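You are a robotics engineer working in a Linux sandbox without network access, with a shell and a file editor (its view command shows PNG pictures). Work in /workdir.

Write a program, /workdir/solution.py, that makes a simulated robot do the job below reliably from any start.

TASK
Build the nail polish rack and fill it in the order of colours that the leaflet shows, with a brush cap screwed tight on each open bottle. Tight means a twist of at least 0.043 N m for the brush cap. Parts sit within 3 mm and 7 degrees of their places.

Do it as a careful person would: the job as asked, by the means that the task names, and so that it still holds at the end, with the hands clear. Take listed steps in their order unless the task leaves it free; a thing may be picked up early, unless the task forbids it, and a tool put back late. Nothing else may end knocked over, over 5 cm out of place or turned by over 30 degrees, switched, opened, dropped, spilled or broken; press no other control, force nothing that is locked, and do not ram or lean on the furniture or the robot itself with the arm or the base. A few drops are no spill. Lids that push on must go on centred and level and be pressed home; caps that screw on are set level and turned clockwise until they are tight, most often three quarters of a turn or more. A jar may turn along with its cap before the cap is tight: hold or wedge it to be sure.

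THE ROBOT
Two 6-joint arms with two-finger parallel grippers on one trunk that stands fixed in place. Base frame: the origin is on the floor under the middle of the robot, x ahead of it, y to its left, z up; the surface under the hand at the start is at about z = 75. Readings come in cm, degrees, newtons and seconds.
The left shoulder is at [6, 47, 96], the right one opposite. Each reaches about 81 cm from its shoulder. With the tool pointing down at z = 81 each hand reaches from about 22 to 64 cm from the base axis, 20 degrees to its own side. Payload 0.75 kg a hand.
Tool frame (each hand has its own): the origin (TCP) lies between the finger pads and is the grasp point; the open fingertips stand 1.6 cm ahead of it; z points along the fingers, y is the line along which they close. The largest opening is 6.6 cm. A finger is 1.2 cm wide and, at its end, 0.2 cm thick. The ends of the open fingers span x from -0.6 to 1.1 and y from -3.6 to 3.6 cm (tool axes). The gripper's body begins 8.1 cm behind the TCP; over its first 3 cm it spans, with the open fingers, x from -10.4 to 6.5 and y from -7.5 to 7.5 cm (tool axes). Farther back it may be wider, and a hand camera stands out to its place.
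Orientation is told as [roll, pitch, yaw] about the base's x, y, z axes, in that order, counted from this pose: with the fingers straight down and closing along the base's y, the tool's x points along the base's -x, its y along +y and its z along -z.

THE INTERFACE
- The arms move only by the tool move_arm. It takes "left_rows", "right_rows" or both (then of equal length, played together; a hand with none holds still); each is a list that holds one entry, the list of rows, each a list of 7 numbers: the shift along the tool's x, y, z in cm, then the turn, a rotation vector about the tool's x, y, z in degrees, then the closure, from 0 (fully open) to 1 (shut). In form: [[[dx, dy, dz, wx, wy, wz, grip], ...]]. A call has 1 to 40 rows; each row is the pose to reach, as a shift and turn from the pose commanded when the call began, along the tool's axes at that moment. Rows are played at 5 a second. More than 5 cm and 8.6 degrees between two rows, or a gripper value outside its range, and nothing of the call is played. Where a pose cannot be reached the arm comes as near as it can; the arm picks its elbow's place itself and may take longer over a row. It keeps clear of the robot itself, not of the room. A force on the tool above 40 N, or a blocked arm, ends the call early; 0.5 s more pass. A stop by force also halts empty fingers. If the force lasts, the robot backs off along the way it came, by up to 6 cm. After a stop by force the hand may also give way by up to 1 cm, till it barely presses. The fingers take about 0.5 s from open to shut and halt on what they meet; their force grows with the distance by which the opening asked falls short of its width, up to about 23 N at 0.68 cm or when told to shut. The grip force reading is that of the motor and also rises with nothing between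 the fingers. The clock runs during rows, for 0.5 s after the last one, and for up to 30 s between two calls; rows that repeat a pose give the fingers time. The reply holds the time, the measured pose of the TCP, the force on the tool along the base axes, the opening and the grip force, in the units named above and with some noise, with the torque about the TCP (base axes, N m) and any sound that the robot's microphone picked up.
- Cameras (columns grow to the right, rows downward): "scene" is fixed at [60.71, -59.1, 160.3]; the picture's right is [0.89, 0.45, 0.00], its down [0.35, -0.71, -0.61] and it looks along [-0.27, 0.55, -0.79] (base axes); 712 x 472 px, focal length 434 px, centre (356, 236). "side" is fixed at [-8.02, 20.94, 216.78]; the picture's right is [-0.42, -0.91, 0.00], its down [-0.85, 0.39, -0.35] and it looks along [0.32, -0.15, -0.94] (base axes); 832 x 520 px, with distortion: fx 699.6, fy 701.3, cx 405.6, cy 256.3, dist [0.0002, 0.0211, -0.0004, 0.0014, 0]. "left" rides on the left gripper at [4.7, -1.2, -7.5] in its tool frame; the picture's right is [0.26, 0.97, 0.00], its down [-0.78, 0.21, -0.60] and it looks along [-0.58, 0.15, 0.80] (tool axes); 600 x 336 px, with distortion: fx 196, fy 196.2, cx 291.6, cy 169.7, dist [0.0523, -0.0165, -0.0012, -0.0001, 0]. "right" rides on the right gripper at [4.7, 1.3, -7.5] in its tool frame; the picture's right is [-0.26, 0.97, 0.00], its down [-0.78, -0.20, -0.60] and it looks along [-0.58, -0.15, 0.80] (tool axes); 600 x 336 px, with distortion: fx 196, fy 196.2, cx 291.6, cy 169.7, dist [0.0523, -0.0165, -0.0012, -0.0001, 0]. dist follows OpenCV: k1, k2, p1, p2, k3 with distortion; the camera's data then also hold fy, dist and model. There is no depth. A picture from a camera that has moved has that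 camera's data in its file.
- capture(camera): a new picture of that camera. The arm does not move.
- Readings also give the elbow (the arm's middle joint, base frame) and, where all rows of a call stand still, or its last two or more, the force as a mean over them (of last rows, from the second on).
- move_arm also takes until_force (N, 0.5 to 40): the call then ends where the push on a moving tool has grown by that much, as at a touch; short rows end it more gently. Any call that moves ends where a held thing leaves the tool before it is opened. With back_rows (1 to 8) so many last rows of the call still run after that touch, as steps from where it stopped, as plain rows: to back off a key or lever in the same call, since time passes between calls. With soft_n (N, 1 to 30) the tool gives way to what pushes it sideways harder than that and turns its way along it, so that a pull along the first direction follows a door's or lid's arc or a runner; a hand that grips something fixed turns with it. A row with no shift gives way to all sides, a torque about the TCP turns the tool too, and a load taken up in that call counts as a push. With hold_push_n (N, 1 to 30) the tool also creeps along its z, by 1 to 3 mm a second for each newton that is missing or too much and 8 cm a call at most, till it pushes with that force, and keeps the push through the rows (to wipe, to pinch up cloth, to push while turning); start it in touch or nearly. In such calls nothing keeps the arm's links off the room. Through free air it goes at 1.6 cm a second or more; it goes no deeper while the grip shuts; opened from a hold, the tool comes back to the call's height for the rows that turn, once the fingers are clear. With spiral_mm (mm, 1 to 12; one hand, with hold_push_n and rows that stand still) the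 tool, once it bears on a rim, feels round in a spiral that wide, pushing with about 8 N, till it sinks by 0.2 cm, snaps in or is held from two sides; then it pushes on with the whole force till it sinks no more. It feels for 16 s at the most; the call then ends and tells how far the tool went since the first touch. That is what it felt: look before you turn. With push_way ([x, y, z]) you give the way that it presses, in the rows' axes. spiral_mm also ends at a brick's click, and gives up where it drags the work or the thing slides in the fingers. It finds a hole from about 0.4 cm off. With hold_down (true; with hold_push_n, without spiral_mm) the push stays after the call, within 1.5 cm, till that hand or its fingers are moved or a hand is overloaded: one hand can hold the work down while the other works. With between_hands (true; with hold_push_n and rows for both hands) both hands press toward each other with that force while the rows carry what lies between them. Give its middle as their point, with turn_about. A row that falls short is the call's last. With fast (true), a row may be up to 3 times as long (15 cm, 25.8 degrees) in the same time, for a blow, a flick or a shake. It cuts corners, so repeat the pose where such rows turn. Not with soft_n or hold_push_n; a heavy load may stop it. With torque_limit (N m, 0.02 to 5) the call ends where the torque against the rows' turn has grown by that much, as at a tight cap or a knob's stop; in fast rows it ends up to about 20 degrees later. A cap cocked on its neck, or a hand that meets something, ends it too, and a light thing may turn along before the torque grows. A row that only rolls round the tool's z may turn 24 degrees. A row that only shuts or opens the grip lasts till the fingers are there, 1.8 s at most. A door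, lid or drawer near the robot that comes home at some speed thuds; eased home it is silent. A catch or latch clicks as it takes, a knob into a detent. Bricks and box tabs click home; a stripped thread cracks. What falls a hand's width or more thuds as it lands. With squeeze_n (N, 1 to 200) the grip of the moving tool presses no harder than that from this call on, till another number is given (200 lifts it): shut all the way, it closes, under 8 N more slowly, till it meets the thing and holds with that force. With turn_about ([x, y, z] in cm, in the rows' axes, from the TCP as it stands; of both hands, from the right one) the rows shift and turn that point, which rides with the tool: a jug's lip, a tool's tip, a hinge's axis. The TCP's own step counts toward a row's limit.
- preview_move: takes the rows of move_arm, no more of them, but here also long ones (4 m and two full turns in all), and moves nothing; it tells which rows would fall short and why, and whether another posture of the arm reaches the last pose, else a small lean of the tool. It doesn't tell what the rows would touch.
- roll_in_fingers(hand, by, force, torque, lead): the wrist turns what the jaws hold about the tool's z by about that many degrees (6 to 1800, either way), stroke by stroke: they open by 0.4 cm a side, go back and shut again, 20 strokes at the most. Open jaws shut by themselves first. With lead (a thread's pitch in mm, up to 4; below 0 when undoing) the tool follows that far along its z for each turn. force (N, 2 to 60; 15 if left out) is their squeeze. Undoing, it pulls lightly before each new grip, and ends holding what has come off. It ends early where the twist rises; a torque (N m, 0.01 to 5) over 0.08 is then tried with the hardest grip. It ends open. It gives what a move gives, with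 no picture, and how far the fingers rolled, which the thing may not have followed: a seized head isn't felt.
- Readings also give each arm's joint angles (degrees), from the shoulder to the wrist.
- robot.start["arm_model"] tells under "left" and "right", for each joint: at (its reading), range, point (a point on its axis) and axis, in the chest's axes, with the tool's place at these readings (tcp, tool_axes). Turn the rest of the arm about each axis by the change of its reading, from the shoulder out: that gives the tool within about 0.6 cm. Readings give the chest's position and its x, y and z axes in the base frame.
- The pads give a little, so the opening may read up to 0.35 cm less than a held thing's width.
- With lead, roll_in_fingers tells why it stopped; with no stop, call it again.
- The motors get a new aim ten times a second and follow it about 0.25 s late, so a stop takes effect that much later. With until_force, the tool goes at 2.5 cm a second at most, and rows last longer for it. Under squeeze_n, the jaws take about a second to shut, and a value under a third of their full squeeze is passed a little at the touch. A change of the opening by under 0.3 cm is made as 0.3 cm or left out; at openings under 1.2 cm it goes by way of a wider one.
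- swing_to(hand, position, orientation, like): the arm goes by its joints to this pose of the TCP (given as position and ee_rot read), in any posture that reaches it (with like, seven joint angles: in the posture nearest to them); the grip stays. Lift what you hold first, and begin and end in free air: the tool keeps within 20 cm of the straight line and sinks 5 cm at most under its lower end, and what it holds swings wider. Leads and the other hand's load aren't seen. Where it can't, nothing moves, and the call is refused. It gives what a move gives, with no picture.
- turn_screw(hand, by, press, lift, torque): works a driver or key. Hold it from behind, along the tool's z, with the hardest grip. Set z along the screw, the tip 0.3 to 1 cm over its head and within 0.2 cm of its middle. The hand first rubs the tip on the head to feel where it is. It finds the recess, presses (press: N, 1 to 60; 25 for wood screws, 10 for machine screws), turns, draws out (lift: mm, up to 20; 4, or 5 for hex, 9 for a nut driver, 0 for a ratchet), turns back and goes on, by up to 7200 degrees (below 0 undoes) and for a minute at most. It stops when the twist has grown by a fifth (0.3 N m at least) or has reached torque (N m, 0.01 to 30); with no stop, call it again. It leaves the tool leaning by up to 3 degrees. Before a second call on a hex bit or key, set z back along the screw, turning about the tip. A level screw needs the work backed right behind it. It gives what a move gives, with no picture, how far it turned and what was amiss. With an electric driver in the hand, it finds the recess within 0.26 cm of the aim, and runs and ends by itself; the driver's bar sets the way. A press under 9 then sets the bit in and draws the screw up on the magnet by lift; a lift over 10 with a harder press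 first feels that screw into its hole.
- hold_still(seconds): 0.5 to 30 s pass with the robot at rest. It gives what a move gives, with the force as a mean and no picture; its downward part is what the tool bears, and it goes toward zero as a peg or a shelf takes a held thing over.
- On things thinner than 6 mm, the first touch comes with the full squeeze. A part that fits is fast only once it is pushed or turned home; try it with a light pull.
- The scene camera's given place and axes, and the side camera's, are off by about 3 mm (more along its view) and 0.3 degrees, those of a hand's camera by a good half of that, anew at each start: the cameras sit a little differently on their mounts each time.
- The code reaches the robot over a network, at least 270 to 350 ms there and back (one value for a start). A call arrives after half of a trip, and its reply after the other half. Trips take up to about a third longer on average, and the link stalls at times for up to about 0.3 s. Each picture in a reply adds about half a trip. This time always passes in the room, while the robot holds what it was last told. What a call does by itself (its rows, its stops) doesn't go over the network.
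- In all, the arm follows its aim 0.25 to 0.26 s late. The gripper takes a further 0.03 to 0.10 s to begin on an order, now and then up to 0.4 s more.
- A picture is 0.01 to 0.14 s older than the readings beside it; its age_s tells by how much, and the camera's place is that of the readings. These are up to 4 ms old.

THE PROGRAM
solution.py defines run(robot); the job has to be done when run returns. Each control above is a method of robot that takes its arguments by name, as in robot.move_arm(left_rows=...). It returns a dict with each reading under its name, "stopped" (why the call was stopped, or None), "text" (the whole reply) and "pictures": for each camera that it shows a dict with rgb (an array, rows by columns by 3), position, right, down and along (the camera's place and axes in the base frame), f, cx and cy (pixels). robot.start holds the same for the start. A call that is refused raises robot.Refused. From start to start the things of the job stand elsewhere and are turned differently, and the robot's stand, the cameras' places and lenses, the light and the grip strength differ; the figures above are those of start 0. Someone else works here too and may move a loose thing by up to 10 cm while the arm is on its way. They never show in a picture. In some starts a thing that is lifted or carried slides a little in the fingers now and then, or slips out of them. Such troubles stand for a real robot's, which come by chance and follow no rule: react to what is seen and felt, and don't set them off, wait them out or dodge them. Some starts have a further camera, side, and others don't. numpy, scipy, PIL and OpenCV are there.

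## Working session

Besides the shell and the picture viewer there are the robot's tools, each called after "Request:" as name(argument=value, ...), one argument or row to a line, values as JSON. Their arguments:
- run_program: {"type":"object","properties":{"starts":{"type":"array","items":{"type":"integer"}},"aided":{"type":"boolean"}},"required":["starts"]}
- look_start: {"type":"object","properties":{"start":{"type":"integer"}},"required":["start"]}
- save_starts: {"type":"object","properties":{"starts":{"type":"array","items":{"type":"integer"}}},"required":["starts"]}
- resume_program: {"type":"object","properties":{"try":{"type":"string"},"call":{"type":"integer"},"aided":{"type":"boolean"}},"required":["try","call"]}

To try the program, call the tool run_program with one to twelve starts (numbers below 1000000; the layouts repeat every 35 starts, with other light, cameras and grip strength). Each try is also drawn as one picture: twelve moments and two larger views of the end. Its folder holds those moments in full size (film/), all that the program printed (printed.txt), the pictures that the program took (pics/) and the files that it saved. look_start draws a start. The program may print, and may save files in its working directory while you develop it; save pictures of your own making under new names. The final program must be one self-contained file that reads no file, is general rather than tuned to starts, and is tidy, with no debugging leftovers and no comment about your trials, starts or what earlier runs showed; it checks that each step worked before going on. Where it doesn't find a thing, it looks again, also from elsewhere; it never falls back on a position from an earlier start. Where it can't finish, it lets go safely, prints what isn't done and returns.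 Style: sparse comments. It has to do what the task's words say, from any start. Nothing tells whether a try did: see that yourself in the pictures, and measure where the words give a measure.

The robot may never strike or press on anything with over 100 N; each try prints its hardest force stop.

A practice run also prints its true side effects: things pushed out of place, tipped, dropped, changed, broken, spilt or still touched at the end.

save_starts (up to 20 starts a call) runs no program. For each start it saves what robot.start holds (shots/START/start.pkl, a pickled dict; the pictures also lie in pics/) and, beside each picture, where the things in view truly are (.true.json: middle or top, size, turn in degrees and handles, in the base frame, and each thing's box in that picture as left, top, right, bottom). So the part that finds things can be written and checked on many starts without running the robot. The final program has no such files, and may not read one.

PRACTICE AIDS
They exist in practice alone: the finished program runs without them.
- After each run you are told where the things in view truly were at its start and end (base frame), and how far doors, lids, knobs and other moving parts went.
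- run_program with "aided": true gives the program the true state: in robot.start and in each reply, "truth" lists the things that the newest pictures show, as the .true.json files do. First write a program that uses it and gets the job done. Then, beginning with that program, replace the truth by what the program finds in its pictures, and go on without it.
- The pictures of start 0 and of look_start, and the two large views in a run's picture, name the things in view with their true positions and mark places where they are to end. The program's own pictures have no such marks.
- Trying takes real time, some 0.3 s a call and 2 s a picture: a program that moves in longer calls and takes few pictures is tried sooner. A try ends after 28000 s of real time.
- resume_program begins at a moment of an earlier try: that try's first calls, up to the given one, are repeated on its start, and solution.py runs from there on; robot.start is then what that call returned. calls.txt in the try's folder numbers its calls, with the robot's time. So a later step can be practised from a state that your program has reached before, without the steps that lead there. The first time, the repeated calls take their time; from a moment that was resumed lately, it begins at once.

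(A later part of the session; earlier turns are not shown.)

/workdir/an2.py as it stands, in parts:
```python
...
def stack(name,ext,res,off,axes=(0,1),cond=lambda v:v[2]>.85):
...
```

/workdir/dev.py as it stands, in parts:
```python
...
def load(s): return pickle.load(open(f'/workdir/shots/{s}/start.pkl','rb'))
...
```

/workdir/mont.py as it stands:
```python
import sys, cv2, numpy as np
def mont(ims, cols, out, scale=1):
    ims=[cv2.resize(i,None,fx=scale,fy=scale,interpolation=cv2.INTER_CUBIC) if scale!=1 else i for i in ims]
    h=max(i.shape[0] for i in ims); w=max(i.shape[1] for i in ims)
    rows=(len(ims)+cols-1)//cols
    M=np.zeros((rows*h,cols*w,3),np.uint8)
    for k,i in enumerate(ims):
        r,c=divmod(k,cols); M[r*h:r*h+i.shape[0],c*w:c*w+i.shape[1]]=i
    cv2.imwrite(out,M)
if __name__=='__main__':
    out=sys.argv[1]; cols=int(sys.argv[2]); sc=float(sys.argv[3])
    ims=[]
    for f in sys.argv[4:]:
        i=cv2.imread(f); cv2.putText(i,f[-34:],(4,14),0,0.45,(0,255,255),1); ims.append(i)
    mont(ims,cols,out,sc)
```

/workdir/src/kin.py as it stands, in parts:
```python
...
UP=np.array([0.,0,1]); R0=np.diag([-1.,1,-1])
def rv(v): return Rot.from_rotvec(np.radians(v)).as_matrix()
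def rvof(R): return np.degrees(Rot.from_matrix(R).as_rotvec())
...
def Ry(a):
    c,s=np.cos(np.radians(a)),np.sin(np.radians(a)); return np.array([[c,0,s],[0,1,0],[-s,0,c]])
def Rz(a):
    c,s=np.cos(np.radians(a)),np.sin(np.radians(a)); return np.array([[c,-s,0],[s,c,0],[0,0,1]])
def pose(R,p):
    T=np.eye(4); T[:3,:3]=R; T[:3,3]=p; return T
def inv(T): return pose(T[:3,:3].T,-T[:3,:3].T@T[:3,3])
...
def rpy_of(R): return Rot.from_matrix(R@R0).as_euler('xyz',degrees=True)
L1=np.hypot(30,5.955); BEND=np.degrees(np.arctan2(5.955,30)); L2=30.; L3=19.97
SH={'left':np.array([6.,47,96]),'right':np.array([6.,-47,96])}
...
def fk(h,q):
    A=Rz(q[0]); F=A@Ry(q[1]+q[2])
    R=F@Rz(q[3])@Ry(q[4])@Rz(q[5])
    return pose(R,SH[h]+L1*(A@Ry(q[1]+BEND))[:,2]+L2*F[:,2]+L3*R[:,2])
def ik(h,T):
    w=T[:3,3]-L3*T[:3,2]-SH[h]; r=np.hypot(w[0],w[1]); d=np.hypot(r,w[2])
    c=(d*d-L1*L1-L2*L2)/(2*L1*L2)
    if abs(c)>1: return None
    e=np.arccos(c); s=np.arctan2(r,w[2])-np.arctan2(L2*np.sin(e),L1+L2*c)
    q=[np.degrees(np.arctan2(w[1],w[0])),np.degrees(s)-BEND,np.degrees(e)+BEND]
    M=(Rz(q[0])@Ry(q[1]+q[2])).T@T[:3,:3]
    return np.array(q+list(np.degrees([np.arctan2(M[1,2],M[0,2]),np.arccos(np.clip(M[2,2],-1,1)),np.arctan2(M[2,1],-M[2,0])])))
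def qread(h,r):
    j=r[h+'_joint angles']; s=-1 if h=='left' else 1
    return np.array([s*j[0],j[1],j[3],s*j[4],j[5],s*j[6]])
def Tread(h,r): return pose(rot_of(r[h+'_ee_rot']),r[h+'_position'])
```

View /workdir/v/a.png

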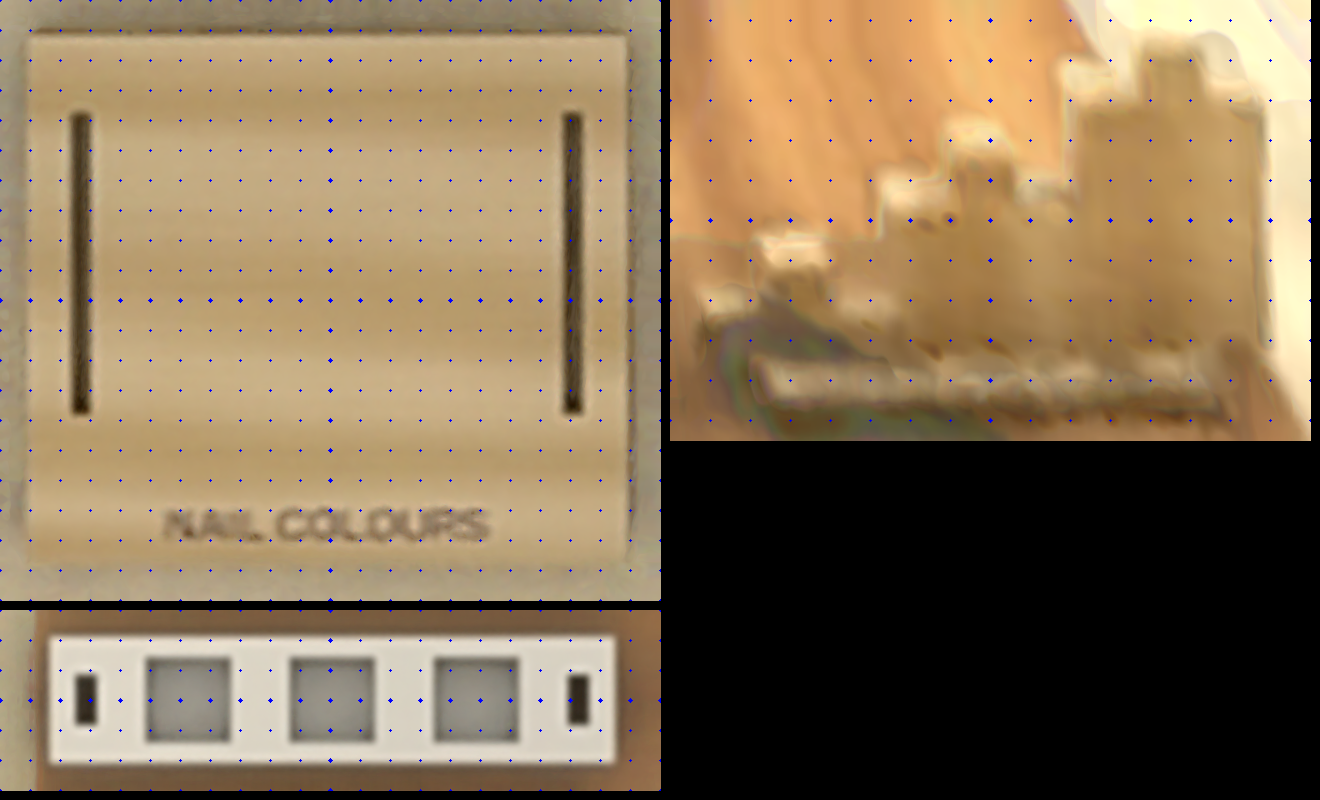

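```bash
cd /workdir; cat > src/vis0.py <<'E'
import cv2
from scipy import ndimage
class View:
    def __init__(s,pic):
        s.rgb=np.ascontiguousarray(pic['rgb']); s.h,s.w=s.rgb.shape[:2]
        s.f=np.array([pic['f'],pic.get('fy',pic['f'])]); s.c=np.array([pic['cx'],pic['cy']])+PIXOFF
        s.dist=np.array(pic.get('dist',np.zeros(5)),float)
        R=np.array([pic['right'],pic['down'],pic['along']],float).T
        s.T=pose(Rot.from_matrix(R).as_matrix(),pic['position'])
        s.img=cv2.GaussianBlur(s.rgb.astype(np.float32),(0,0),0.6)
        s.log=np.log(s.img+12); s.mask=np.ones((s.h,s.w),bool)
    def pix(s,C):
        z=np.maximum(C[...,2],.3); x=C[...,0]/z; y=C[...,1]/z; k1,k2,p1,p2,k3=s.dist
        r2=np.minimum(x*x+y*y,3.6); g=1+k1*r2+k2*r2*r2+k3*r2**3
        return np.stack([x*g+2*p1*x*y+p2*(r2+2*x*x),y*g+p1*(r2+2*y*y)+2*p2*x*y],-1)*s.f+s.c
    def project(s,P): return s.pix((P-s.T[:3,3])@s.T[:3,:3])
    def sample(s,im,uv):
        u=uv.astype(np.float32); sh=u.shape[:-1]; u=u.reshape(-1,sh[-1],2)
        return cv2.remap(im,u[...,0],u[...,1],cv2.INTER_LINEAR,borderMode=cv2.BORDER_REPLICATE).reshape(sh+im.shape[2:])
    def free(s,uv):
        u=np.round(uv).astype(int); ok=(u[...,0]>1)&(u[...,0]<s.w-2)&(u[...,1]>1)&(u[...,1]<s.h-2)
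        return ok&s.mask[np.clip(u[...,1],0,s.h-1),np.clip(u[...,0],0,s.w-1)]
PIXOFF=-0.5
def seg(a,b,step,pol=0,trim=.15):
    a=np.array(a,float); b=np.array(b,float); L=np.linalg.norm(b-a); n=max(1,int(round((L-2*trim)/step)))
    t=(b-a)/L; s=trim+(np.arange(n)+.5)/n*(L-2*trim)
    return np.hstack([a+s[:,None]*t,np.tile(t,(n,1)),np.full((n,1),pol)])
def rect_edges(x0,x1,y0,y1,z,step,pol=0):
    c=[(x0,y0,z),(x1,y0,z),(x1,y1,z),(x0,y1,z)]
    return np.vstack([seg(c[i],c[(i+1)%4],step,pol) for i in range(4)])
def apply(T,P): return P@T[:3,:3].T+T[:3,3]
def twist(x): return pose(rv(x[3:]),x[:3])
def measure(v,TC,E,rng):
    C=apply(TC,E[:,:3]); uv=v.pix(C); t=v.pix(C+.02*E[:,3:6]@TC[:3,:3].T)-uv
    n=np.stack([t[:,1],-t[:,0]],1)/(np.linalg.norm(t,axis=1)[:,None]+1e-9)
    o=np.arange(-rng-1,rng+1.01,.5); S=uv[:,None]+o[None,:,None]*n[:,None]
    tt=np.stack([-n[:,1],n[:,0]],1)[:,None]
    I=(v.sample(v.img,S)+v.sample(v.img,S+tt)+v.sample(v.img,S-tt))/3
    D=I[:,2:]-I[:,:-2]; o=o[1:-1]
    g=np.where(E[:,6:7]==0,np.linalg.norm(D,axis=2),np.maximum(0,D.sum(2)*E[:,6:7]/1.73))
    rel=g/(I[:,1:-1].mean(2)+25)
    ok=v.free(S[:,1:-1]); peak=(g[:,1:-1]>=g[:,:-2])&(g[:,1:-1]>g[:,2:])&ok[:,1:-1]
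    sc=np.where(peak,np.minimum(rel[:,1:-1],.25)*np.exp(-.5*(o[1:-1]/(.7*rng))**2),0)
    k=sc.argmax(1)+1; i=np.arange(len(k)); a,b,c=g[i,k-1],g[i,k],g[i,k+1]
    d=o[k]+.25*(a-c)/np.minimum(a-2*b+c,-1e-6)
    seen=v.free(uv)&(C[:,2]>1)
    w=np.where(seen&(sc[i,k-1]>0),np.clip((rel[i,k]-.015)/.06,0,1),0)
    J=np.empty((len(E),6)); Rm=TC[:3,:3]
    for j in range(3):
        J[:,j]=((v.pix(C+.01*Rm[:,j])-uv)*n).sum(1)/.01
    J[:,3:]=np.cross(E[:,:3],J[:,:3])*np.pi/180
    return d,w,J,seen,uv,n
def fit(v,TC,E,ranges=(8,5,3,2,2),sig=(3,3,3,6,6,6)):
    P=np.diag(1/np.array(sig,float)**2); x=np.zeros(6)
    for rng in ranges:
        d,w,J,seen,uv,n=measure(v,TC,E,rng); dx=np.zeros(6)
        for k in range(5):
            r=d-J@dx; sc=max(.4,rng*.6**(k+1)); W=w/(1+(r/sc)**2)**2
            H=J.T@(W[:,None]*J)/.5**2; dx=np.linalg.solve(H+P,J.T@(W*d)/.5**2-P@x)
        TC=TC@twist(dx); x+=dx
    r=d-J@dx
    return TC,H,((abs(r)<.8)&(w>.3)).sum()/max(1,seen.sum()),seen.sum(),r,W
E
cat > an3.py <<'E'
import pickle,sys
exec(open('src/kin.py').read()); exec(open('src/vis0.py').read())
from mont import mont
np.set_printoptions(precision=2,suppress=True,linewidth=170)
BASE=np.vstack([rect_edges(-10,10,-8.8,8.8,.75,.5)]+[rect_edges(x-.33,x+.33,-3.85,6.25,.75,.4,1) for x in(-8.2,8.2)])
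out=[];ims=[]
for s in (0,5,22):
    st,L=pickle.load(open(f'runs/004_start{s}/log.pkl','rb'))
    B=[t for t in st['truth'] if t['name']=='polish rack base'][0]; TB=pose(Rz(B['yaw']),[*B['centre'][:2],75.75])
    for h in('left','right'):
        LL=[l for l in L if l[1]==h and l[4]]
        M=np.array([l[4]['pictures'][h]['rgb'].mean(2) for l in LL]); m=cv2.dilate((np.percentile(M,80,axis=0)<62).astype(np.uint8),np.ones((7,7)))==0
        for tag,h,q,r,c in LL:
            v=View(c['pictures'][h]); v.mask=m; TC0=inv(v.T)@TB
            best=[]
            G=np.hypot(*np.gradient(cv2.GaussianBlur(v.log.mean(2),(0,0),1.5))).astype(np.float32); G=np.minimum(G,.04)*m
            tcp=inv(v.T)@Tread(h,r)
            for a in np.arange(-7,7.1,1):
                for b in np.arange(-7,7.1,1):
                    for cc in (-4,-2,0,2,4):
                        TC=tcp@twist([0,0,0,a,b,cc])@inv(tcp)@TC0; best.append((v.sample(G,v.pix(apply(TC,BASE[:,:3]))[None]).mean(),TC))
            best.sort(key=lambda x:-x[0])
            F=max([fit(v,b[1],BASE) for b in best[:12]],key=lambda f:f[2])
            TC=F[0]; Tc=TB@inv(TC); err=inv(Tread(h,r))@Tc@tcp
            if s==0: print(h[0],qread(h,r),'%.2f %d'%F[2:4],err[:3,3],rvof(err[:3,:3]))
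            out.append((s,h,r,v.T,TC,F[1],F[2],F[3],TB,q))
            im=v.rgb[...,::-1].copy()
            for u in v.pix(apply(TC,BASE[:,:3])): cv2.circle(im,(int(u[0]*16),int(u[1]*16)),8,(0,0,255),-1,cv2.LINE_AA,4)
            ims.append(im)
pickle.dump(out,open('cal.pkl','wb')); mont(ims[:6]+ims[16:19],3,'v/a.png')
E
time python3 an3.py
```

```text
l [-43.4  31.3  76.1 -10.9  59.1 -53.6] 0.51 185 [ 2.6  -5.18  3.18] [-24.09  -5.     4.25]
l [-50.2  36.3  65.5  -1.9  71.3 -45.2] 0.61 183 [-0.42  0.72  0.47] [-2.31  2.28  2.69]
l [-45.7  36.   59.8   0.5  85.8  28.5] 0.53 230 [0.37 0.48 0.35] [1.7  2.86 2.73]
l [-48.2  38.9  57.1   3.3  81.3  28.7] 0.53 216 [0.42 0.46 0.44] [1.55 2.87 2.77]
l [-55.5  17.5 100.5  11.3  49.7 -37.2] 0.56 188 [0.09 1.31 0.92] [-2.39 -2.68  3.33]
l [-60.4  13.1 113.5  37.1  34.3  -3.8] 0.52 248 [-0.1   0.29 -0.29] [-2.6   5.99  3.28]
l [ -57.8   13.2  115.6   18.8   15.7 -100.2] 0.46 222 [-0.83  0.56 -0.79] [-2.64 -0.31  2.82]
l [-45.3   9.6 115.8 -18.6  30.7 -34.2] 0.55 189 [0.48 0.68 0.23] [-1.07 -0.3   3.81]
l [-48.9  43.   46.8  -1.5  87.7 -32.9] 0.57 213 [-0.3   0.74  0.4 ] [-1.65  2.82  2.69]
l [-45.1  57.8  25.4   0.3  99.4  41.4] 0.53 209 [0.95 0.33 0.4 ] [2.44 1.62 3.07]
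l [-44.4  12.1 114.8  -9.5  26.5 -14.6] 0.64 195 [0.57 0.29 0.43] [-1.74 -0.31  3.78]
l [-42.5  39.5  62.6  -4.4  71.   21. ] 0.53 185 [0.33 0.57 0.38] [1.2  2.87 2.75]
l [-46.9  22.5  89.1  -1.2  58.2 -28.9] 0.67 174 [-0.24  0.72  0.37] [-1.62  3.11  2.6 ]
l [-47.4  29.7  79.6  -1.9  61.7  20.9] 0.49 208 [0.36 0.61 0.43] [1.25 3.04 2.67]
l [-41.   31.   69.2   0.1  73.5  37.2] 0.52 222 [0.37 0.43 0.41] [2.16 2.57 2.69]
l [-35.5  31.6  77.1 -12.3  59.5 103.5] 0.54 206 [-0.61 -0.03 -0.61] [3.75 1.43 2.33]
r [ 49.1  32.5  66.2   2.3  71.8 -25.3] 0.55 230 [-0.24  0.25 -0.39] [-0.62 -1.18  1.08]
r [56.2 32.5 72.  -8.1 63.7 21.2] 0.53 202 [0.62 0.55 0.13] [ 1.58 -4.03  0.74]
r [ 61.9  38.5  63.2 -11.3  64.8  78.5] 0.51 213 [ 0.35 -0.11 -0.54] [-1.24  1.05  1.26]
r [55.5 38.5 60.9  7.3 67.7 67.1] 0.65 181 [ 0.43 -0.09 -0.56] [-1.42  0.69  1.13]
r [52.1 41.3 61.3  3.  64.   0.4] 0.59 210 [ 0.27  0.37 -0.28] [-0.31 -1.04  1.03]
r [56.1 43.7 49.5 -1.5 78.5  1.3] 0.53 220 [ 0.52  0.11 -0.43] [-1.08 -1.13  0.98]
r [51.5 31.4 79.8  3.1 55.7 10.9] 0.52 192 [-0.08  0.53 -0.44] [-0.99 -0.4   1.36]
r [ 37.9  30.8  81.9  23.7  56.5 -41.2] 0.47 221 [ 0.53 -0.36 -0.51] [-1.48 -2.17  1.06]
r [58.8 52.  36.4 -6.2 78.1 69.6] 0.55 192 [ 0.37 -0.11 -0.6 ] [-1.51  0.85  1.13]
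r [ 53.3  54.2  32.5  -2.2  89.4 -18.7] 0.51 211 [ 0.32  0.08 -0.49] [-0.88 -1.07  0.89]
r [ 49.5  54.   40.2  -3.7  79.9 -70.7] 0.54 207 [ 0.1  -0.07 -0.45] [ 0.73 -1.95  1.12]
r [50.7 41.3 64.7  4.6 63.8 -3.4] 0.53 210 [ 0.35  0.09 -0.23] [-1.94 -2.27  1.36]
r [58.2 41.3 59.3 -6.5 71.6 28.1] 0.48 190 [-0.12 -0.21 -0.42] [-0.62 -0.33  1.08]
r [55.  41.3 53.6  0.2 74.7 70.3] 0.55 214 [ 0.44 -0.15 -0.5 ] [-1.41  0.7   1.12]
r [ 55.9  25.5  91.  -16.9  39.7 -28.2] 0.53 235 [-0.26  0.01 -0.29] [-0.18 -1.13  1.7 ]
r [ 66.   21.5 104.4 -49.2  37.7   0.5] 0.48 248 [ 0.34 -0.08 -1.8 ] [-0.18  0.63  0.99]
real	0m16.245s
user	0m15.770s
sys	0m0.266s
```

View /workdir/v/a.png

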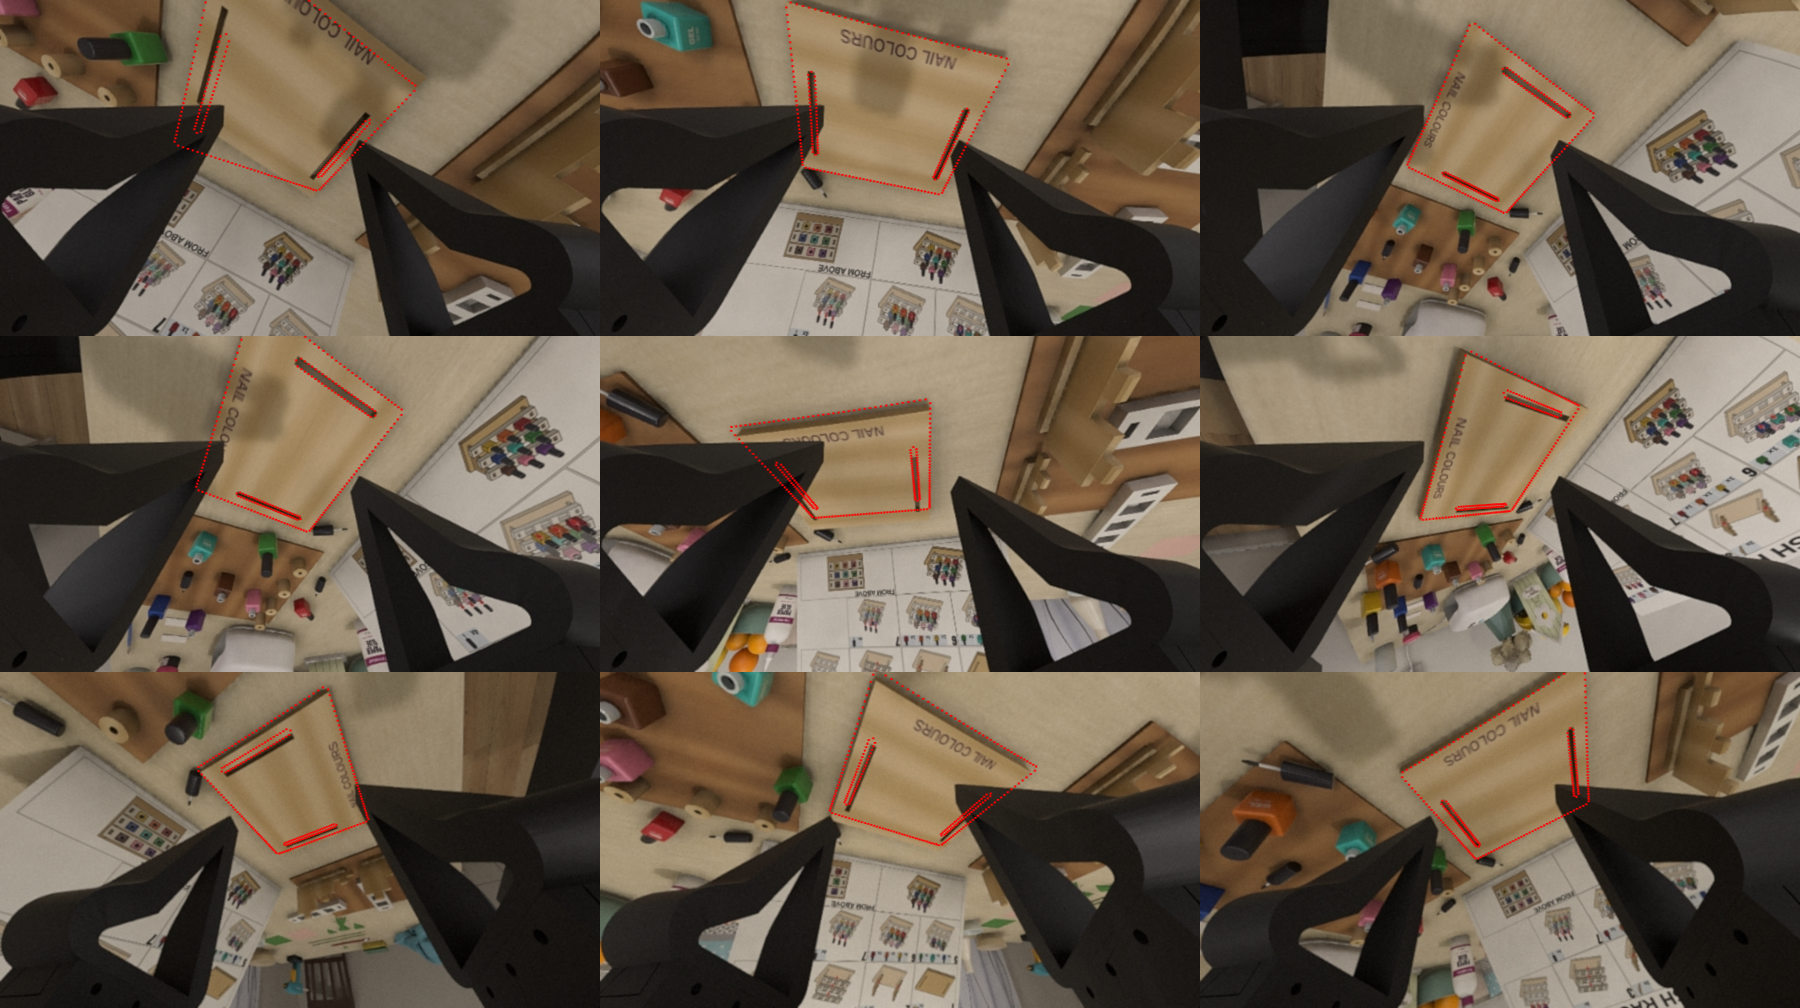

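```bash
cd /workdir; python3 - <<'E'
s=open('an3.py').read()
s=s.replace("""BASE=np.vstack([rect_edges(-10,10,-8.8,8.8,.75,.5)]+[rect_edges(x-.33,x+.33,-3.85,6.25,.75,.4,1) for x in(-8.2,8.2)])""","""
def base(eye):
    E=[rect_edges(x-.33,x+.33,-3.85,6.25,.75,.3,-1) for x in(-8.2,8.2)]
    c=np.array([(-10,-8.8,.75),(10,-8.8,.75),(10,8.8,.75),(-10,8.8,.75)])
    for i in range(4):
        a,b=c[i],c[(i+1)%4]; n=np.cross(b-a,UP); n/=np.linalg.norm(n); d=(eye-a)@n
        if d>3: E+=[seg(a,b,.6,1),seg(a-1.5*UP,b-1.5*UP,.8,-1)]
        elif d<-.5: E+=[seg(a,b,.6,0)]
    return np.vstack(E)
""").replace("best=[]\n","best=[]; BASE=base(inv(TC0)[:3,3])\n")
open('an3.py','w').write(s)
E
time python3 an3.py
```

```text
l [-43.4  31.3  76.1 -10.9  59.1 -53.6] 0.98 217 [-0.45  0.68  0.44] [-2.19  1.63  2.71]
l [-50.2  36.3  65.5  -1.9  71.3 -45.2] 0.96 153 [-0.44  0.73  0.48] [-2.3   2.32  2.61]
l [-45.7  36.   59.8   0.5  85.8  28.5] 0.99 245 [0.42 0.44 0.39] [1.54 2.7  2.75]
l [-48.2  38.9  57.1   3.3  81.3  28.7] 0.99 233 [0.41 0.46 0.44] [1.53 2.9  2.76]
l [-55.5  17.5 100.5  11.3  49.7 -37.2] 0.89 223 [-0.21  1.03  0.56] [-1.62  2.92  2.71]
l [-60.4  13.1 113.5  37.1  34.3  -3.8] 0.86 256 [0.79 0.86 0.84] [0.1  3.39 2.78]
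l [ -57.8   13.2  115.6   18.8   15.7 -100.2] 0.90 248 [-1.19  0.88  0.72] [-2.79 -0.12  2.76]
l [-45.3   9.6 115.8 -18.6  30.7 -34.2] 0.84 185 [-0.28  0.66  0.54] [-1.49  2.48  2.63]
l [-48.9  43.   46.8  -1.5  87.7 -32.9] 0.97 190 [-0.29  0.75  0.43] [-1.65  2.75  2.72]
l [-45.1  57.8  25.4   0.3  99.4  41.4] 0.99 225 [0.6  0.21 0.41] [2.09 2.43 2.74]
l [-44.4  12.1 114.8  -9.5  26.5 -14.6] 0.84 188 [-0.02  0.74  0.6 ] [-0.64  2.97  2.61]
l [-42.5  39.5  62.6  -4.4  71.   21. ] 0.99 199 [0.3  0.53 0.37] [1.1  2.95 2.66]
l [-46.9  22.5  89.1  -1.2  58.2 -28.9] 0.90 198 [-0.21  0.79  0.42] [-1.42  2.94  2.68]
l [-47.4  29.7  79.6  -1.9  61.7  20.9] 0.97 211 [0.4  0.58 0.46] [1.17 2.9  2.69]
l [-41.   31.   69.2   0.1  73.5  37.2] 0.98 209 [0.38 0.36 0.41] [1.94 2.52 2.73]
l [-35.5  31.6  77.1 -12.3  59.5 103.5] 0.96 236 [ 0.19 -0.22  0.33] [ 2.95 -0.33  2.64]
r [ 49.1  32.5  66.2   2.3  71.8 -25.3] 0.91 267 [ 0.28  0.15 -0.49] [-0.51 -0.99  1.11]
r [56.2 32.5 72.  -8.1 63.7 21.2] 0.87 206 [ 0.41  0.06 -0.44] [-1.2  -0.43  1.23]
r [ 61.9  38.5  63.2 -11.3  64.8  78.5] 0.92 245 [ 0.37  0.03 -0.55] [-0.91  1.03  1.27]
r [55.5 38.5 60.9  7.3 67.7 67.1] 0.98 211 [ 0.45 -0.04 -0.53] [-1.32  0.6   1.09]
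r [52.1 41.3 61.3  3.  64.   0.4] 0.97 179 [ 0.4   0.07 -0.44] [-1.01 -1.    1.26]
r [56.1 43.7 49.5 -1.5 78.5  1.3] 0.98 212 [ 0.49  0.11 -0.43] [-1.07 -1.04  1.  ]
r [51.5 31.4 79.8  3.1 55.7 10.9] 0.83 191 [ 0.39  0.08 -0.43] [-0.93 -0.76  1.34]
r [ 37.9  30.8  81.9  23.7  56.5 -41.2] 0.86 260 [ 0.29  0.03 -0.54] [-0.11 -1.02  1.33]
r [58.8 52.  36.4 -6.2 78.1 69.6] 0.92 221 [ 0.39 -0.14 -0.6 ] [-1.59  0.8   1.09]
r [ 53.3  54.2  32.5  -2.2  89.4 -18.7] 0.98 229 [ 0.34  0.1  -0.48] [-0.81 -1.11  0.87]
r [ 49.5  54.   40.2  -3.7  79.9 -70.7] 0.96 193 [ 0.26  0.04 -0.5 ] [ 0.22 -1.21  0.94]
r [50.7 41.3 64.7  4.6 63.8 -3.4] 0.92 177 [ 0.33  0.11 -0.49] [-0.89 -0.81  1.27]
r [58.2 41.3 59.3 -6.5 71.6 28.1] 0.88 220 [ 0.48  0.07 -0.44] [-1.16 -0.4   1.08]
r [55.  41.3 53.6  0.2 74.7 70.3] 1.00 203 [ 0.46 -0.   -0.54] [-1.03  0.73  1.1 ]
r [ 55.9  25.5  91.  -16.9  39.7 -28.2] 0.84 249 [ 0.36  0.1  -0.45] [-0.1 -1.1  1.6]
r [ 66.   21.5 104.4 -49.2  37.7   0.5] 0.80 307 [ 0.4   0.14 -0.4 ] [-0.68 -0.95  1.67]
real	0m16.510s
user	0m16.322s
sys	0m0.169s
```

```bash
cd /workdir; cat > an4.py <<'E'
import pickle,sys
exec(open('src/kin.py').read()); exec(open('src/vis0.py').read())
from scipy.optimize import least_squares
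np.set_printoptions(precision=2,suppress=True,linewidth=200)
D=pickle.load(open('cal.pkl','rb'))
def grav(q):
    A=Rz(q[0]); F=A@Ry(q[1]+q[2]); F4=F@Rz(q[3]); R=F4@Ry(q[4])
    e=L1*(A@Ry(q[1]+BEND))[:,2]; w=e+L2*F[:,2]; g=w+9*R[:,2]
    ms=[(.8,e*.7),(.75,(e+w)/2),(.9,g)]
    def tq(ax,o,k): return sum(np.cross(p-o,[0,0,-9.81*m])@ax for m,p in ms[k:])/100
    return np.array([0,tq(A[:,1],0*e,0),tq(A[:,1],e,1),tq(F[:,2],w,2),tq(F4[:,1],w,2),0])
def solve(s,use):
    d=[x for x in D if x[0]==s and x[6]>.75]
    pre=[]
    for _,h,r,Tc,TC,H,inl,n,TB,qc in d:
        q=(qread(h,r)+ik(h,Tread(h,r)))/2
        X=inv(fk(h,q))@Tc; w,V=np.linalg.eigh(np.linalg.inv(np.linalg.inv(H)+np.diag([.01,.01,.01,.03,.03,.03])**2))
        pre.append((h,q,X,TC,(V*np.sqrt(np.maximum(w,0))).T,TB,grav(q),np.sign(np.array(q-qc)-[0,1.3,.3,0,0,0])))
    sig=np.r_[np.tile(np.r_[[2*use['j']]*6,[.5*use['t']]*3,[3*use['t']]*3,np.array([1e-6,.3,.5,1,1,1e-6])*use['g'],[.3*use['b']]*6,[.5*use['w']]*3,[1*use['w']]*3],2),.05,.05,.4]+1e-6
    def res(z,full=False):
        x=z*sig; o=[];E=[]
        for h,q,X,TC,S,TB,g,b in pre:
            p=x[:30] if h=='left' else x[30:60]
            T=twist(p[24:30]); T=pose(np.eye(3),SH[h])@T@pose(np.eye(3),-SH[h])@fk(h,q+p[:6]+p[12:18]*g+p[18:24]*b)@twist(p[6:12])@X
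            e=inv(TC)@inv(T)@TB@twist([x[60],x[61],0,0,0,x[62]]); e=np.r_[e[:3,3],rvof(e[:3,:3])]; o.append(S@e); E.append(e)
        return np.array(E) if full else np.r_[np.concatenate(o),z]
    r=least_squares(res,np.zeros(63),loss='soft_l1',f_scale=2,max_nfev=12); x=r.x*sig; E=res(r.x,True)
    print(s,[k for k in use if use[k]],len(d),'cost %.0f'%r.cost,'rms',np.sqrt((E**2).mean(0)),'med',np.median(abs(E),0),x[60:])
    for p in(x[:30],x[30:60]): print('     j',p[:6],'t',p[6:12],*(['g',p[13:17]] if use['g'] else []),*(['b',p[18:24]] if use['b'] else []),*(['w',p[24:]] if use['w'] else []))
for s in(0,5,22):
    for u in ('jt','jtg','jtgbw'): solve(s,{k:int(k in u) for k in 'jtgbw'})
E
time python3 an4.py
```

```text
0 ['j', 't'] 32 cost 523 rms [0.07 0.08 0.07 0.39 0.27 0.11] med [0.04 0.03 0.03 0.23 0.15 0.07] [-0.   -0.    0.04]
     j [ 0.81  0.65 -0.58 -0.31  2.21  1.09] t [-0.37  0.04  0.14 -0.35  0.86  2.46]
     j [-0.06 -0.6   0.54  0.79 -0.5   0.24] t [ 0.41 -0.05 -0.18 -0.12 -0.25  0.55]
0 ['j', 't', 'g'] 32 cost 477 rms [0.07 0.09 0.04 0.34 0.25 0.1 ] med [0.03 0.05 0.03 0.24 0.15 0.07] [-0.   -0.    0.04]
     j [ 0.78  0.83 -0.29 -0.29  2.4   1.08] t [-0.37  0.05  0.16 -0.28  0.78  2.45] g [-0.01 -0.11 -0.06  0.11]
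     j [-0.08 -0.75  0.26  0.8  -0.55  0.23] t [ 0.41 -0.05 -0.17 -0.17 -0.25  0.52] g [ 0.01  0.09  0.11 -0.05]
0 ['j', 't', 'g', 'b', 'w'] 32 cost 1185 rms [0.12 0.2  0.13 0.68 0.38 0.2 ] med [0.04 0.05 0.07 0.41 0.32 0.11] [-0.   -0.    0.04]
     j [0.3  0.25 0.14 0.23 1.28 0.89] t [-0.15 -0.01  0.03 -0.08  0.31  2.01] g [ 0.02  0.03 -0.01  0.02] b [ 0.05  0.02 -0.01 -0.03  0.02 -0.01] w [ 0.09  0.02  0.03  0.1  -0.08  0.08]
     j [-0.04 -0.3   0.24  0.69 -0.35  0.26] t [ 0.23 -0.03 -0.06 -0.14  0.23  0.58] g [-0.04  0.05  0.03 -0.01] b [-0.04 -0.01 -0.01  0.   -0.01 -0.  ] w [-0.08 -0.1   0.    0.1   0.07 -0.01]
5 ['j', 't'] 32 cost 783 rms [0.11 0.15 0.06 0.73 0.25 0.18] med [0.03 0.04 0.04 0.47 0.15 0.06] [0.   0.   0.01]
     j [ 0.21 -0.1   0.16 -0.02  0.45  0.3 ] t [ 0.08  0.02 -0.02 -0.35  0.43  0.68]
     j [ 0.79  0.15 -0.26 -0.69 -1.14 -0.13] t [ 0.06 -0.01  0.01  0.28 -0.15 -0.29]
5 ['j', 't', 'g'] 32 cost 150 rms [0.03 0.02 0.03 0.26 0.24 0.09] med [0.02 0.01 0.02 0.23 0.16 0.04] [-0.01  0.01  0.37]
     j [ 0.25  0.31  0.09 -0.08  0.66  0.22] t [ 0.18 -0.   -0.14 -0.35  0.2   0.5 ] g [-0.   -0.1  -0.19  0.07]
     j [ 1.3  -0.52 -0.16 -1.48 -2.17  0.05] t [ 0.2  -0.08 -0.05  0.16 -0.1   0.12] g [ 0.05  0.19  0.1  -0.23]
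5 ['j', 't', 'g', 'b', 'w'] 32 cost 141 rms [0.03 0.03 0.03 0.18 0.18 0.1 ] med [0.02 0.01 0.02 0.12 0.1  0.03] [-0.    0.    0.12]
     j [ 0.09  0.14  0.19 -0.12  0.56  0.24] t [ 0.16  0.03 -0.04 -0.2   0.27  0.54] g [-0.01 -0.04 -0.07  0.07] b [-0.   -0.02  0.   -0.    0.   -0.  ] w [ 0.06 -0.03  0.04  0.14 -0.33  0.02]
     j [ 0.91 -0.38 -0.08 -1.61 -2.2   0.11] t [ 0.18 -0.08 -0.05  0.07  0.03  0.24] g [ 0.06  0.06  0.02 -0.21] b [-0.    0.01 -0.01 -0.03 -0.04 -0.01] w [-0.33 -0.07  0.   -0.1  -0.06  0.23]
22 ['j', 't'] 32 cost 661 rms [0.07 0.08 0.07 0.29 0.6  0.21] med [0.03 0.02 0.04 0.2  0.43 0.15] [-0.    0.    0.04]
     j [ 0.84  0.07  0.01 -0.64  1.03  0.02] t [-0.18  0.17  0.02 -0.37  0.34  0.05]
     j [-0.92 -0.44  0.24  2.03  0.49  0.46] t [ 0.01  0.03 -0.05  0.1   0.02  1.04]
22 ['j', 't', 'g'] 32 cost 228 rms [0.03 0.04 0.04 0.3  0.36 0.13] med [0.02 0.02 0.04 0.25 0.32 0.07] [-0.    0.    0.08]
     j [ 0.7   0.68 -0.29 -0.53  1.74 -0.02] t [-0.33  0.4   0.18  0.17  0.49 -0.04] g [-0.06 -0.09 -0.14  0.2 ]
     j [-0.97 -0.36  0.14  2.12  0.48  0.41] t [ 0.03  0.02 -0.07  0.09 -0.03  0.92] g [-0.    0.02  0.01  0.04]
22 ['j', 't', 'g', 'b', 'w'] 32 cost 289 rms [0.04 0.04 0.04 0.22 0.31 0.21] med [0.02 0.03 0.02 0.18 0.27 0.2 ] [-0.    0.    0.06]
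     j [ 0.57  0.32 -0.11 -0.52  1.52 -0.  ] t [-0.27  0.29  0.08 -0.1   0.4  -0.01] g [-0.03 -0.02 -0.07  0.09] b [ 0.03 -0.   -0.01  0.01 -0.01 -0.  ] w [ 0.19 -0.05  0.03 -0.16  0.23  0.14]
     j [-0.79 -0.23  0.1   2.06  0.46  0.31] t [ 0.03  0.02 -0.04  0.18 -0.01  0.7 ] g [-0.01  0.02 -0.02  0.07] b [ 0.01 -0.01 -0.    0.    0.   -0.  ] w [ 0.02 -0.06  0.03  0.22  0.16 -0.2 ]
real	0m24.822s
user	0m32.622s
sys	0m0.092s
```

```bash
cd /workdir; python3 - <<'E'
s=open('an4.py').read()
s=s.replace("r=least_squares(res,np.zeros(63),loss='soft_l1',f_scale=2,max_nfev=12);","""
    class r: x=np.zeros(63)
    for it in range(4):
        f=res(r.x); J=np.array([(res(r.x+1e-3*e)-f)/1e-3 if sg>1e-5 else np.r_[0*f[:-63],e] for e,sg in zip(np.eye(63),sig)]).T; dx=np.zeros(63); W=np.ones(len(f))
        for k in range(6):
            dx=-np.linalg.solve(J.T@(W[:,None]*J),J.T@(W*f)); W=1/np.sqrt(1+((f+J@dx)/2)**2); W[-63:]=1
        r.x=r.x+dx
    r.cost=(W*res(r.x)**2).sum()
    """).replace("\n     x=r.x*sig","\n    x=r.x*sig").replace("for u in ('jt','jtg','jtgbw')","for u in ('jt','jtg','jtb','jtgbw')")
open('an4.py','w').write(s)
E
time python3 an4.py
```

```text
0 ['j', 't'] 32 cost 352 rms [0.03 0.03 0.03 0.17 0.22 0.07] med [0.02 0.01 0.02 0.09 0.11 0.05] [-0.45 -0.26  0.35]
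     j [ 0.98  0.09 -0.02 -0.27  2.64  1.05] t [-0.26  0.09  0.35 -0.01  0.43  2.37]
     j [ 0.31 -0.29  0.18  0.83 -0.64  0.25] t [ 0.34 -0.03 -0.26 -0.13 -0.03  0.57]
0 ['j', 't', 'g'] 32 cost 263 rms [0.03 0.02 0.03 0.15 0.25 0.07] med [0.02 0.02 0.02 0.08 0.15 0.04] [-0.29 -0.13  0.29]
     j [ 0.91  0.79  0.78 -0.22  2.95  1.04] t [-0.25  0.12  0.25  0.07  0.32  2.35] g [-0.02 -0.42 -0.36 -0.42]
     j [ 0.12 -0.35 -0.44  0.84 -0.66  0.22] t [ 0.35 -0.03 -0.27 -0.14 -0.05  0.48] g [-0.    0.21  0.11 -0.18]
0 ['j', 't', 'b'] 32 cost 325 rms [0.03 0.02 0.03 0.17 0.24 0.07] med [0.02 0.01 0.02 0.07 0.14 0.04] [-0.38 -0.24  0.37]
     j [ 0.95  0.36 -0.32 -0.28  2.73  1.04] t [-0.24  0.09  0.28  0.02  0.37  2.34] b [ 0.02  0.02 -0.02  0.01  0.01  0.03]
     j [ 0.27 -0.37  0.3   0.81 -0.65  0.24] t [ 0.35 -0.04 -0.24 -0.15 -0.06  0.54] b [-0.   -0.   -0.01 -0.01 -0.02 -0.  ]
0 ['j', 't', 'g', 'b', 'w'] 32 cost 108 rms [0.02 0.02 0.02 0.13 0.17 0.05] med [0.01 0.01 0.02 0.08 0.1  0.03] [-0.   -0.01  0.06]
     j [ 0.21  1.26  0.1  -0.26  2.82  0.91] t [-0.18  0.11  0.31  0.19  0.14  2.06] g [-0.04 -0.23 -0.23 -0.3 ] b [ 0.02  0.   -0.01  0.02  0.02  0.02] w [ 0.56  0.03  0.32  0.18 -0.28  0.05]
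     j [ 0.08 -0.5  -0.02  0.79 -0.66  0.27] t [ 0.31 -0.   -0.13 -0.03  0.02  0.6 ] g [-0.02  0.06  0.14  0.12] b [-0.01 -0.01 -0.01 -0.02 -0.02  0.01] w [ 0.06 -0.4   0.09 -0.12  0.43  0.02]
5 ['j', 't'] 32 cost 243 rms [0.02 0.02 0.03 0.21 0.17 0.05] med [0.01 0.01 0.02 0.14 0.13 0.04] [-0.34  0.29  0.83]
     j [ 0.65  0.29 -0.15 -0.07  0.71  0.21] t [ 0.23 -0.01 -0.23 -0.33  0.11  0.46]
     j [ 1.23  0.29 -0.32 -1.45 -2.01 -0.11] t [ 0.13 -0.1   0.03  0.2  -0.01 -0.24]
5 ['j', 't', 'g'] 32 cost 195 rms [0.02 0.02 0.02 0.21 0.18 0.06] med [0.01 0.01 0.01 0.14 0.15 0.04] [-0.23  0.17  0.74]
     j [ 0.48  0.38  0.12 -0.06  0.76  0.18] t [ 0.23 -0.01 -0.26 -0.35  0.08  0.41] g [ 0.   -0.11 -0.2  -0.19]
     j [ 1.29 -0.2  -0.16 -1.48 -2.11 -0.06] t [ 0.14 -0.09  0.04  0.22  0.01 -0.13] g [ 0.03  0.06  0.27 -0.03]
5 ['j', 't', 'b'] 32 cost 216 rms [0.02 0.02 0.02 0.22 0.17 0.06] med [0.01 0.01 0.01 0.13 0.14 0.04] [-0.29  0.23  0.8 ]
     j [ 0.58  0.3  -0.16 -0.07  0.7   0.19] t [ 0.23 -0.02 -0.23 -0.35  0.12  0.43] b [ 0.   -0.    0.01 -0.    0.01 -0.01]
     j [ 1.26  0.08 -0.08 -1.47 -2.07 -0.09] t [ 0.12 -0.09  0.08  0.2   0.04 -0.19] b [-0.   -0.03 -0.01  0.   -0.01 -0.01]
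5 ['j', 't', 'g', 'b', 'w'] 32 cost 71 rms [0.01 0.02 0.02 0.11 0.12 0.03] med [0.01 0.01 0.01 0.06 0.06 0.02] [-0.    0.01  0.3 ]
     j [ 0.15  0.54  0.15 -0.13  0.57  0.21] t [ 0.23  0.05 -0.08 -0.15  0.08  0.48] g [-0.01 -0.07  0.03  0.04] b [ 0.   -0.01  0.   -0.01  0.   -0.  ] w [-0.   -0.14  0.29  0.15 -0.42  0.04]
     j [ 0.53  0.31 -0.25 -1.44 -2.04 -0.11] t [ 0.11 -0.11  0.06  0.14  0.07 -0.25] g [ 0.01 -0.01  0.28  0.02] b [-0.   -0.01  0.   -0.01  0.    0.02] w [-0.78 -0.03 -0.04  0.03 -0.25  0.13]
22 ['j', 't'] 32 cost 320 rms [0.02 0.03 0.04 0.32 0.28 0.11] med [0.01 0.02 0.03 0.28 0.23 0.09] [-0.35  0.19  0.47]
     j [ 0.52 -0.4   0.31 -0.4   1.63 -0.2 ] t [-0.31  0.4   0.19  0.37  0.4  -0.46]
     j [-0.61 -0.33  0.18  2.13  0.54  0.4 ] t [ 0.05  0.02 -0.13  0.06 -0.06  0.9 ]
22 ['j', 't', 'g'] 32 cost 277 rms [0.02 0.03 0.04 0.31 0.3  0.1 ] med [0.01 0.02 0.03 0.25 0.26 0.08] [-0.24  0.08  0.34]
     j [ 0.55  0.33 -0.03 -0.43  1.71 -0.15] t [-0.29  0.42  0.13  0.38  0.33 -0.34] g [-0.05 -0.03 -0.53 -0.11]
     j [-0.75 -0.54  0.41  2.14  0.52  0.4 ] t [ 0.05  0.02 -0.11  0.05 -0.04  0.89] g [ 0.02 -0.04  0.16  0.08]
22 ['j', 't', 'b'] 32 cost 315 rms [0.02 0.03 0.04 0.32 0.29 0.11] med [0.01 0.02 0.03 0.29 0.23 0.09] [-0.34  0.18  0.48]
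     j [ 0.51 -0.29  0.2  -0.38  1.67 -0.21] t [-0.29  0.4   0.15  0.38  0.37 -0.48] b [ 0.    0.   -0.01  0.   -0.   -0.02]
     j [-0.62 -0.32  0.17  2.13  0.54  0.39] t [ 0.06  0.02 -0.14  0.06 -0.07  0.89] b [ 0.   -0.    0.   -0.    0.    0.01]
22 ['j', 't', 'g', 'b', 'w'] 32 cost 111 rms [0.02 0.02 0.04 0.14 0.18 0.07] med [0.01 0.01 0.02 0.07 0.09 0.03] [-0.01  0.    0.15]
     j [ 0.16 -0.41  0.2  -0.29  1.9  -0.19] t [-0.18  0.34 -0.03  0.15 -0.01 -0.42] g [-0.02 -0.   -0.35 -0.51] b [ 0.   -0.01 -0.02  0.   -0.01 -0.01] w [ 0.8  -0.07  0.08  0.09  0.68  0.04]
     j [-0.54 -0.61  0.5   2.06  0.51  0.46] t [ 0.05  0.03 -0.08  0.12 -0.1   1.04] g [ 0.01 -0.09 -0.18  0.16] b [ 0.   -0.01  0.    0.01 -0.   -0.  ] w [ 0.29 -0.27 -0.05  0.18  0.34 -0.14]
real	0m8.989s
user	0m13.898s
sys	0m0.066s
```

```bash
cd /workdir
cat > src/exp3.py <<'E'
import pickle, time, os
LOG=[]
def run(robot):
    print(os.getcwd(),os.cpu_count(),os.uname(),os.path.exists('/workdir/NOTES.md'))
    qc={}
    def send(h,qs,g=0,rep=2):
        T0=inv(fk(h,qc[h])); rows=[]
        for q in qs:
            D=T0@fk(h,q); rows.append([*map(float,D[:3,3]),*map(float,rvof(D[:3,:3])),g])
        rows+=[rows[-1]]*rep
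        r=robot.move_arm(**{h+'_rows':[rows]}); qc[h]=qs[-1].copy()
        if r['stopped']: print(r['text'])
        return r
    def goq(h,q,cap=None,rep=2,tag='',g=0,n=1):
        q0=qc[h]
        while True:
            qs=[q0+(q-q0)*k/n for k in range(n+1)]; Ts=[fk(h,a) for a in qs]
            if all(np.linalg.norm(a[:3,3]-b[:3,3])<4.8 and np.linalg.norm(rvof(a[:3,:3].T@b[:3,:3]))<8.3 for a,b in zip(Ts,Ts[1:])): break
            n+=1
        qs=qs[1:]
        while len(qs)>36: send(h,qs[:36],g,rep=0); qs=qs[36:]
        r=send(h,qs,g,rep=rep)
        c=robot.capture(camera=cap) if cap else None
        LOG.append((tag,h,q.copy(),{k:v for k,v in r.items() if k not in('truth','pictures')},c))
    def swing(h,T):
        r=robot.swing_to(hand=h,position=list(map(float,T[:3,3])),orientation=list(map(float,rpy_of(T[:3,:3])))); qc[h]=ik(h,T)
    home={'left':pose(R0,[30,30,100]),'right':pose(R0,[30,-30,100])}
    for h in home: swing(h,home[h])
    first=robot.start['left_elbow'][2]>119
    if first:
        for h in home:
            for g in (0,.2,.4,.5,.6,.7,.8,.9,1,0): goq(h,qc[h],h,rep=5,tag='fing',g=g)
        goq('left',ik('left',pose(Rz(0)@Ry(-20)@R0,[52,10,92])),'left',tag='leaf')
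        goq('left',ik('left',pose(Rz(-20)@Ry(-45)@R0,[58,10,92])),'left',tag='leaf')
        goq('left',ik('left',pose(Rz(-20)@Ry(-50)@R0,[62,12,90])),'left',tag='leaf')
        goq('left',ik('left',pose(R0,[32,12,105])))
        goq('right',ik('right',pose(Rz(70)@Ry(-55)@R0,[31,-8,101])))
        for yaw in (0,-45,-90,-135,-180,45,90):
            goq('left',ik('left',pose(Rz(yaw)@R0,[32,12,100])),'right',tag='grip')
        goq('left',ik('left',pose(Rz(90)@R0,[32,12,100])),'right',tag='grip',g=1,rep=5)
        goq('left',ik('left',pose(Rz(-90)@R0,[32,12,100])),'right',tag='grip',g=1,rep=5)
    else:
        for h,p in (('left',[42,2,90]),('right',[36,-36,90])):
            q=ik(h,pose(R0,p)); goq(h,q)
            st=np.array([.08,.3,.15,.08,.08,.08])
            for d in [1]*12+[-1]*18+[1]*18:
                q=q+d*st; goq(h,q,rep=0,tag='stair')
            goq(h,ik(h,home[h]))
        rng=np.random.default_rng(0)
        for h in home:
            for k in range(10):
                az=rng.uniform(5,50)*(-1 if h=='left' else 1); q=None
                while q is None or q[4]<15: q=ik(h,pose(Rz(az)@Ry(-rng.uniform(-20,45))@R0,SH[h]+Rz(az)@[rng.uniform(28,64),0,-3]))
                goq(h,q)
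                for d in (1,-1): goq(h,qc[h]+d*np.array([1.5,-4,-2,1.5,1.5,1.5]),rep=0,n=5,tag='slow')
            goq(h,ik(h,home[h]))
    pickle.dump((robot.start,LOG),open('log.pkl','wb'))
E
cat src/kin.py src/exp3.py > solution.py
```

```text
(no output)
```

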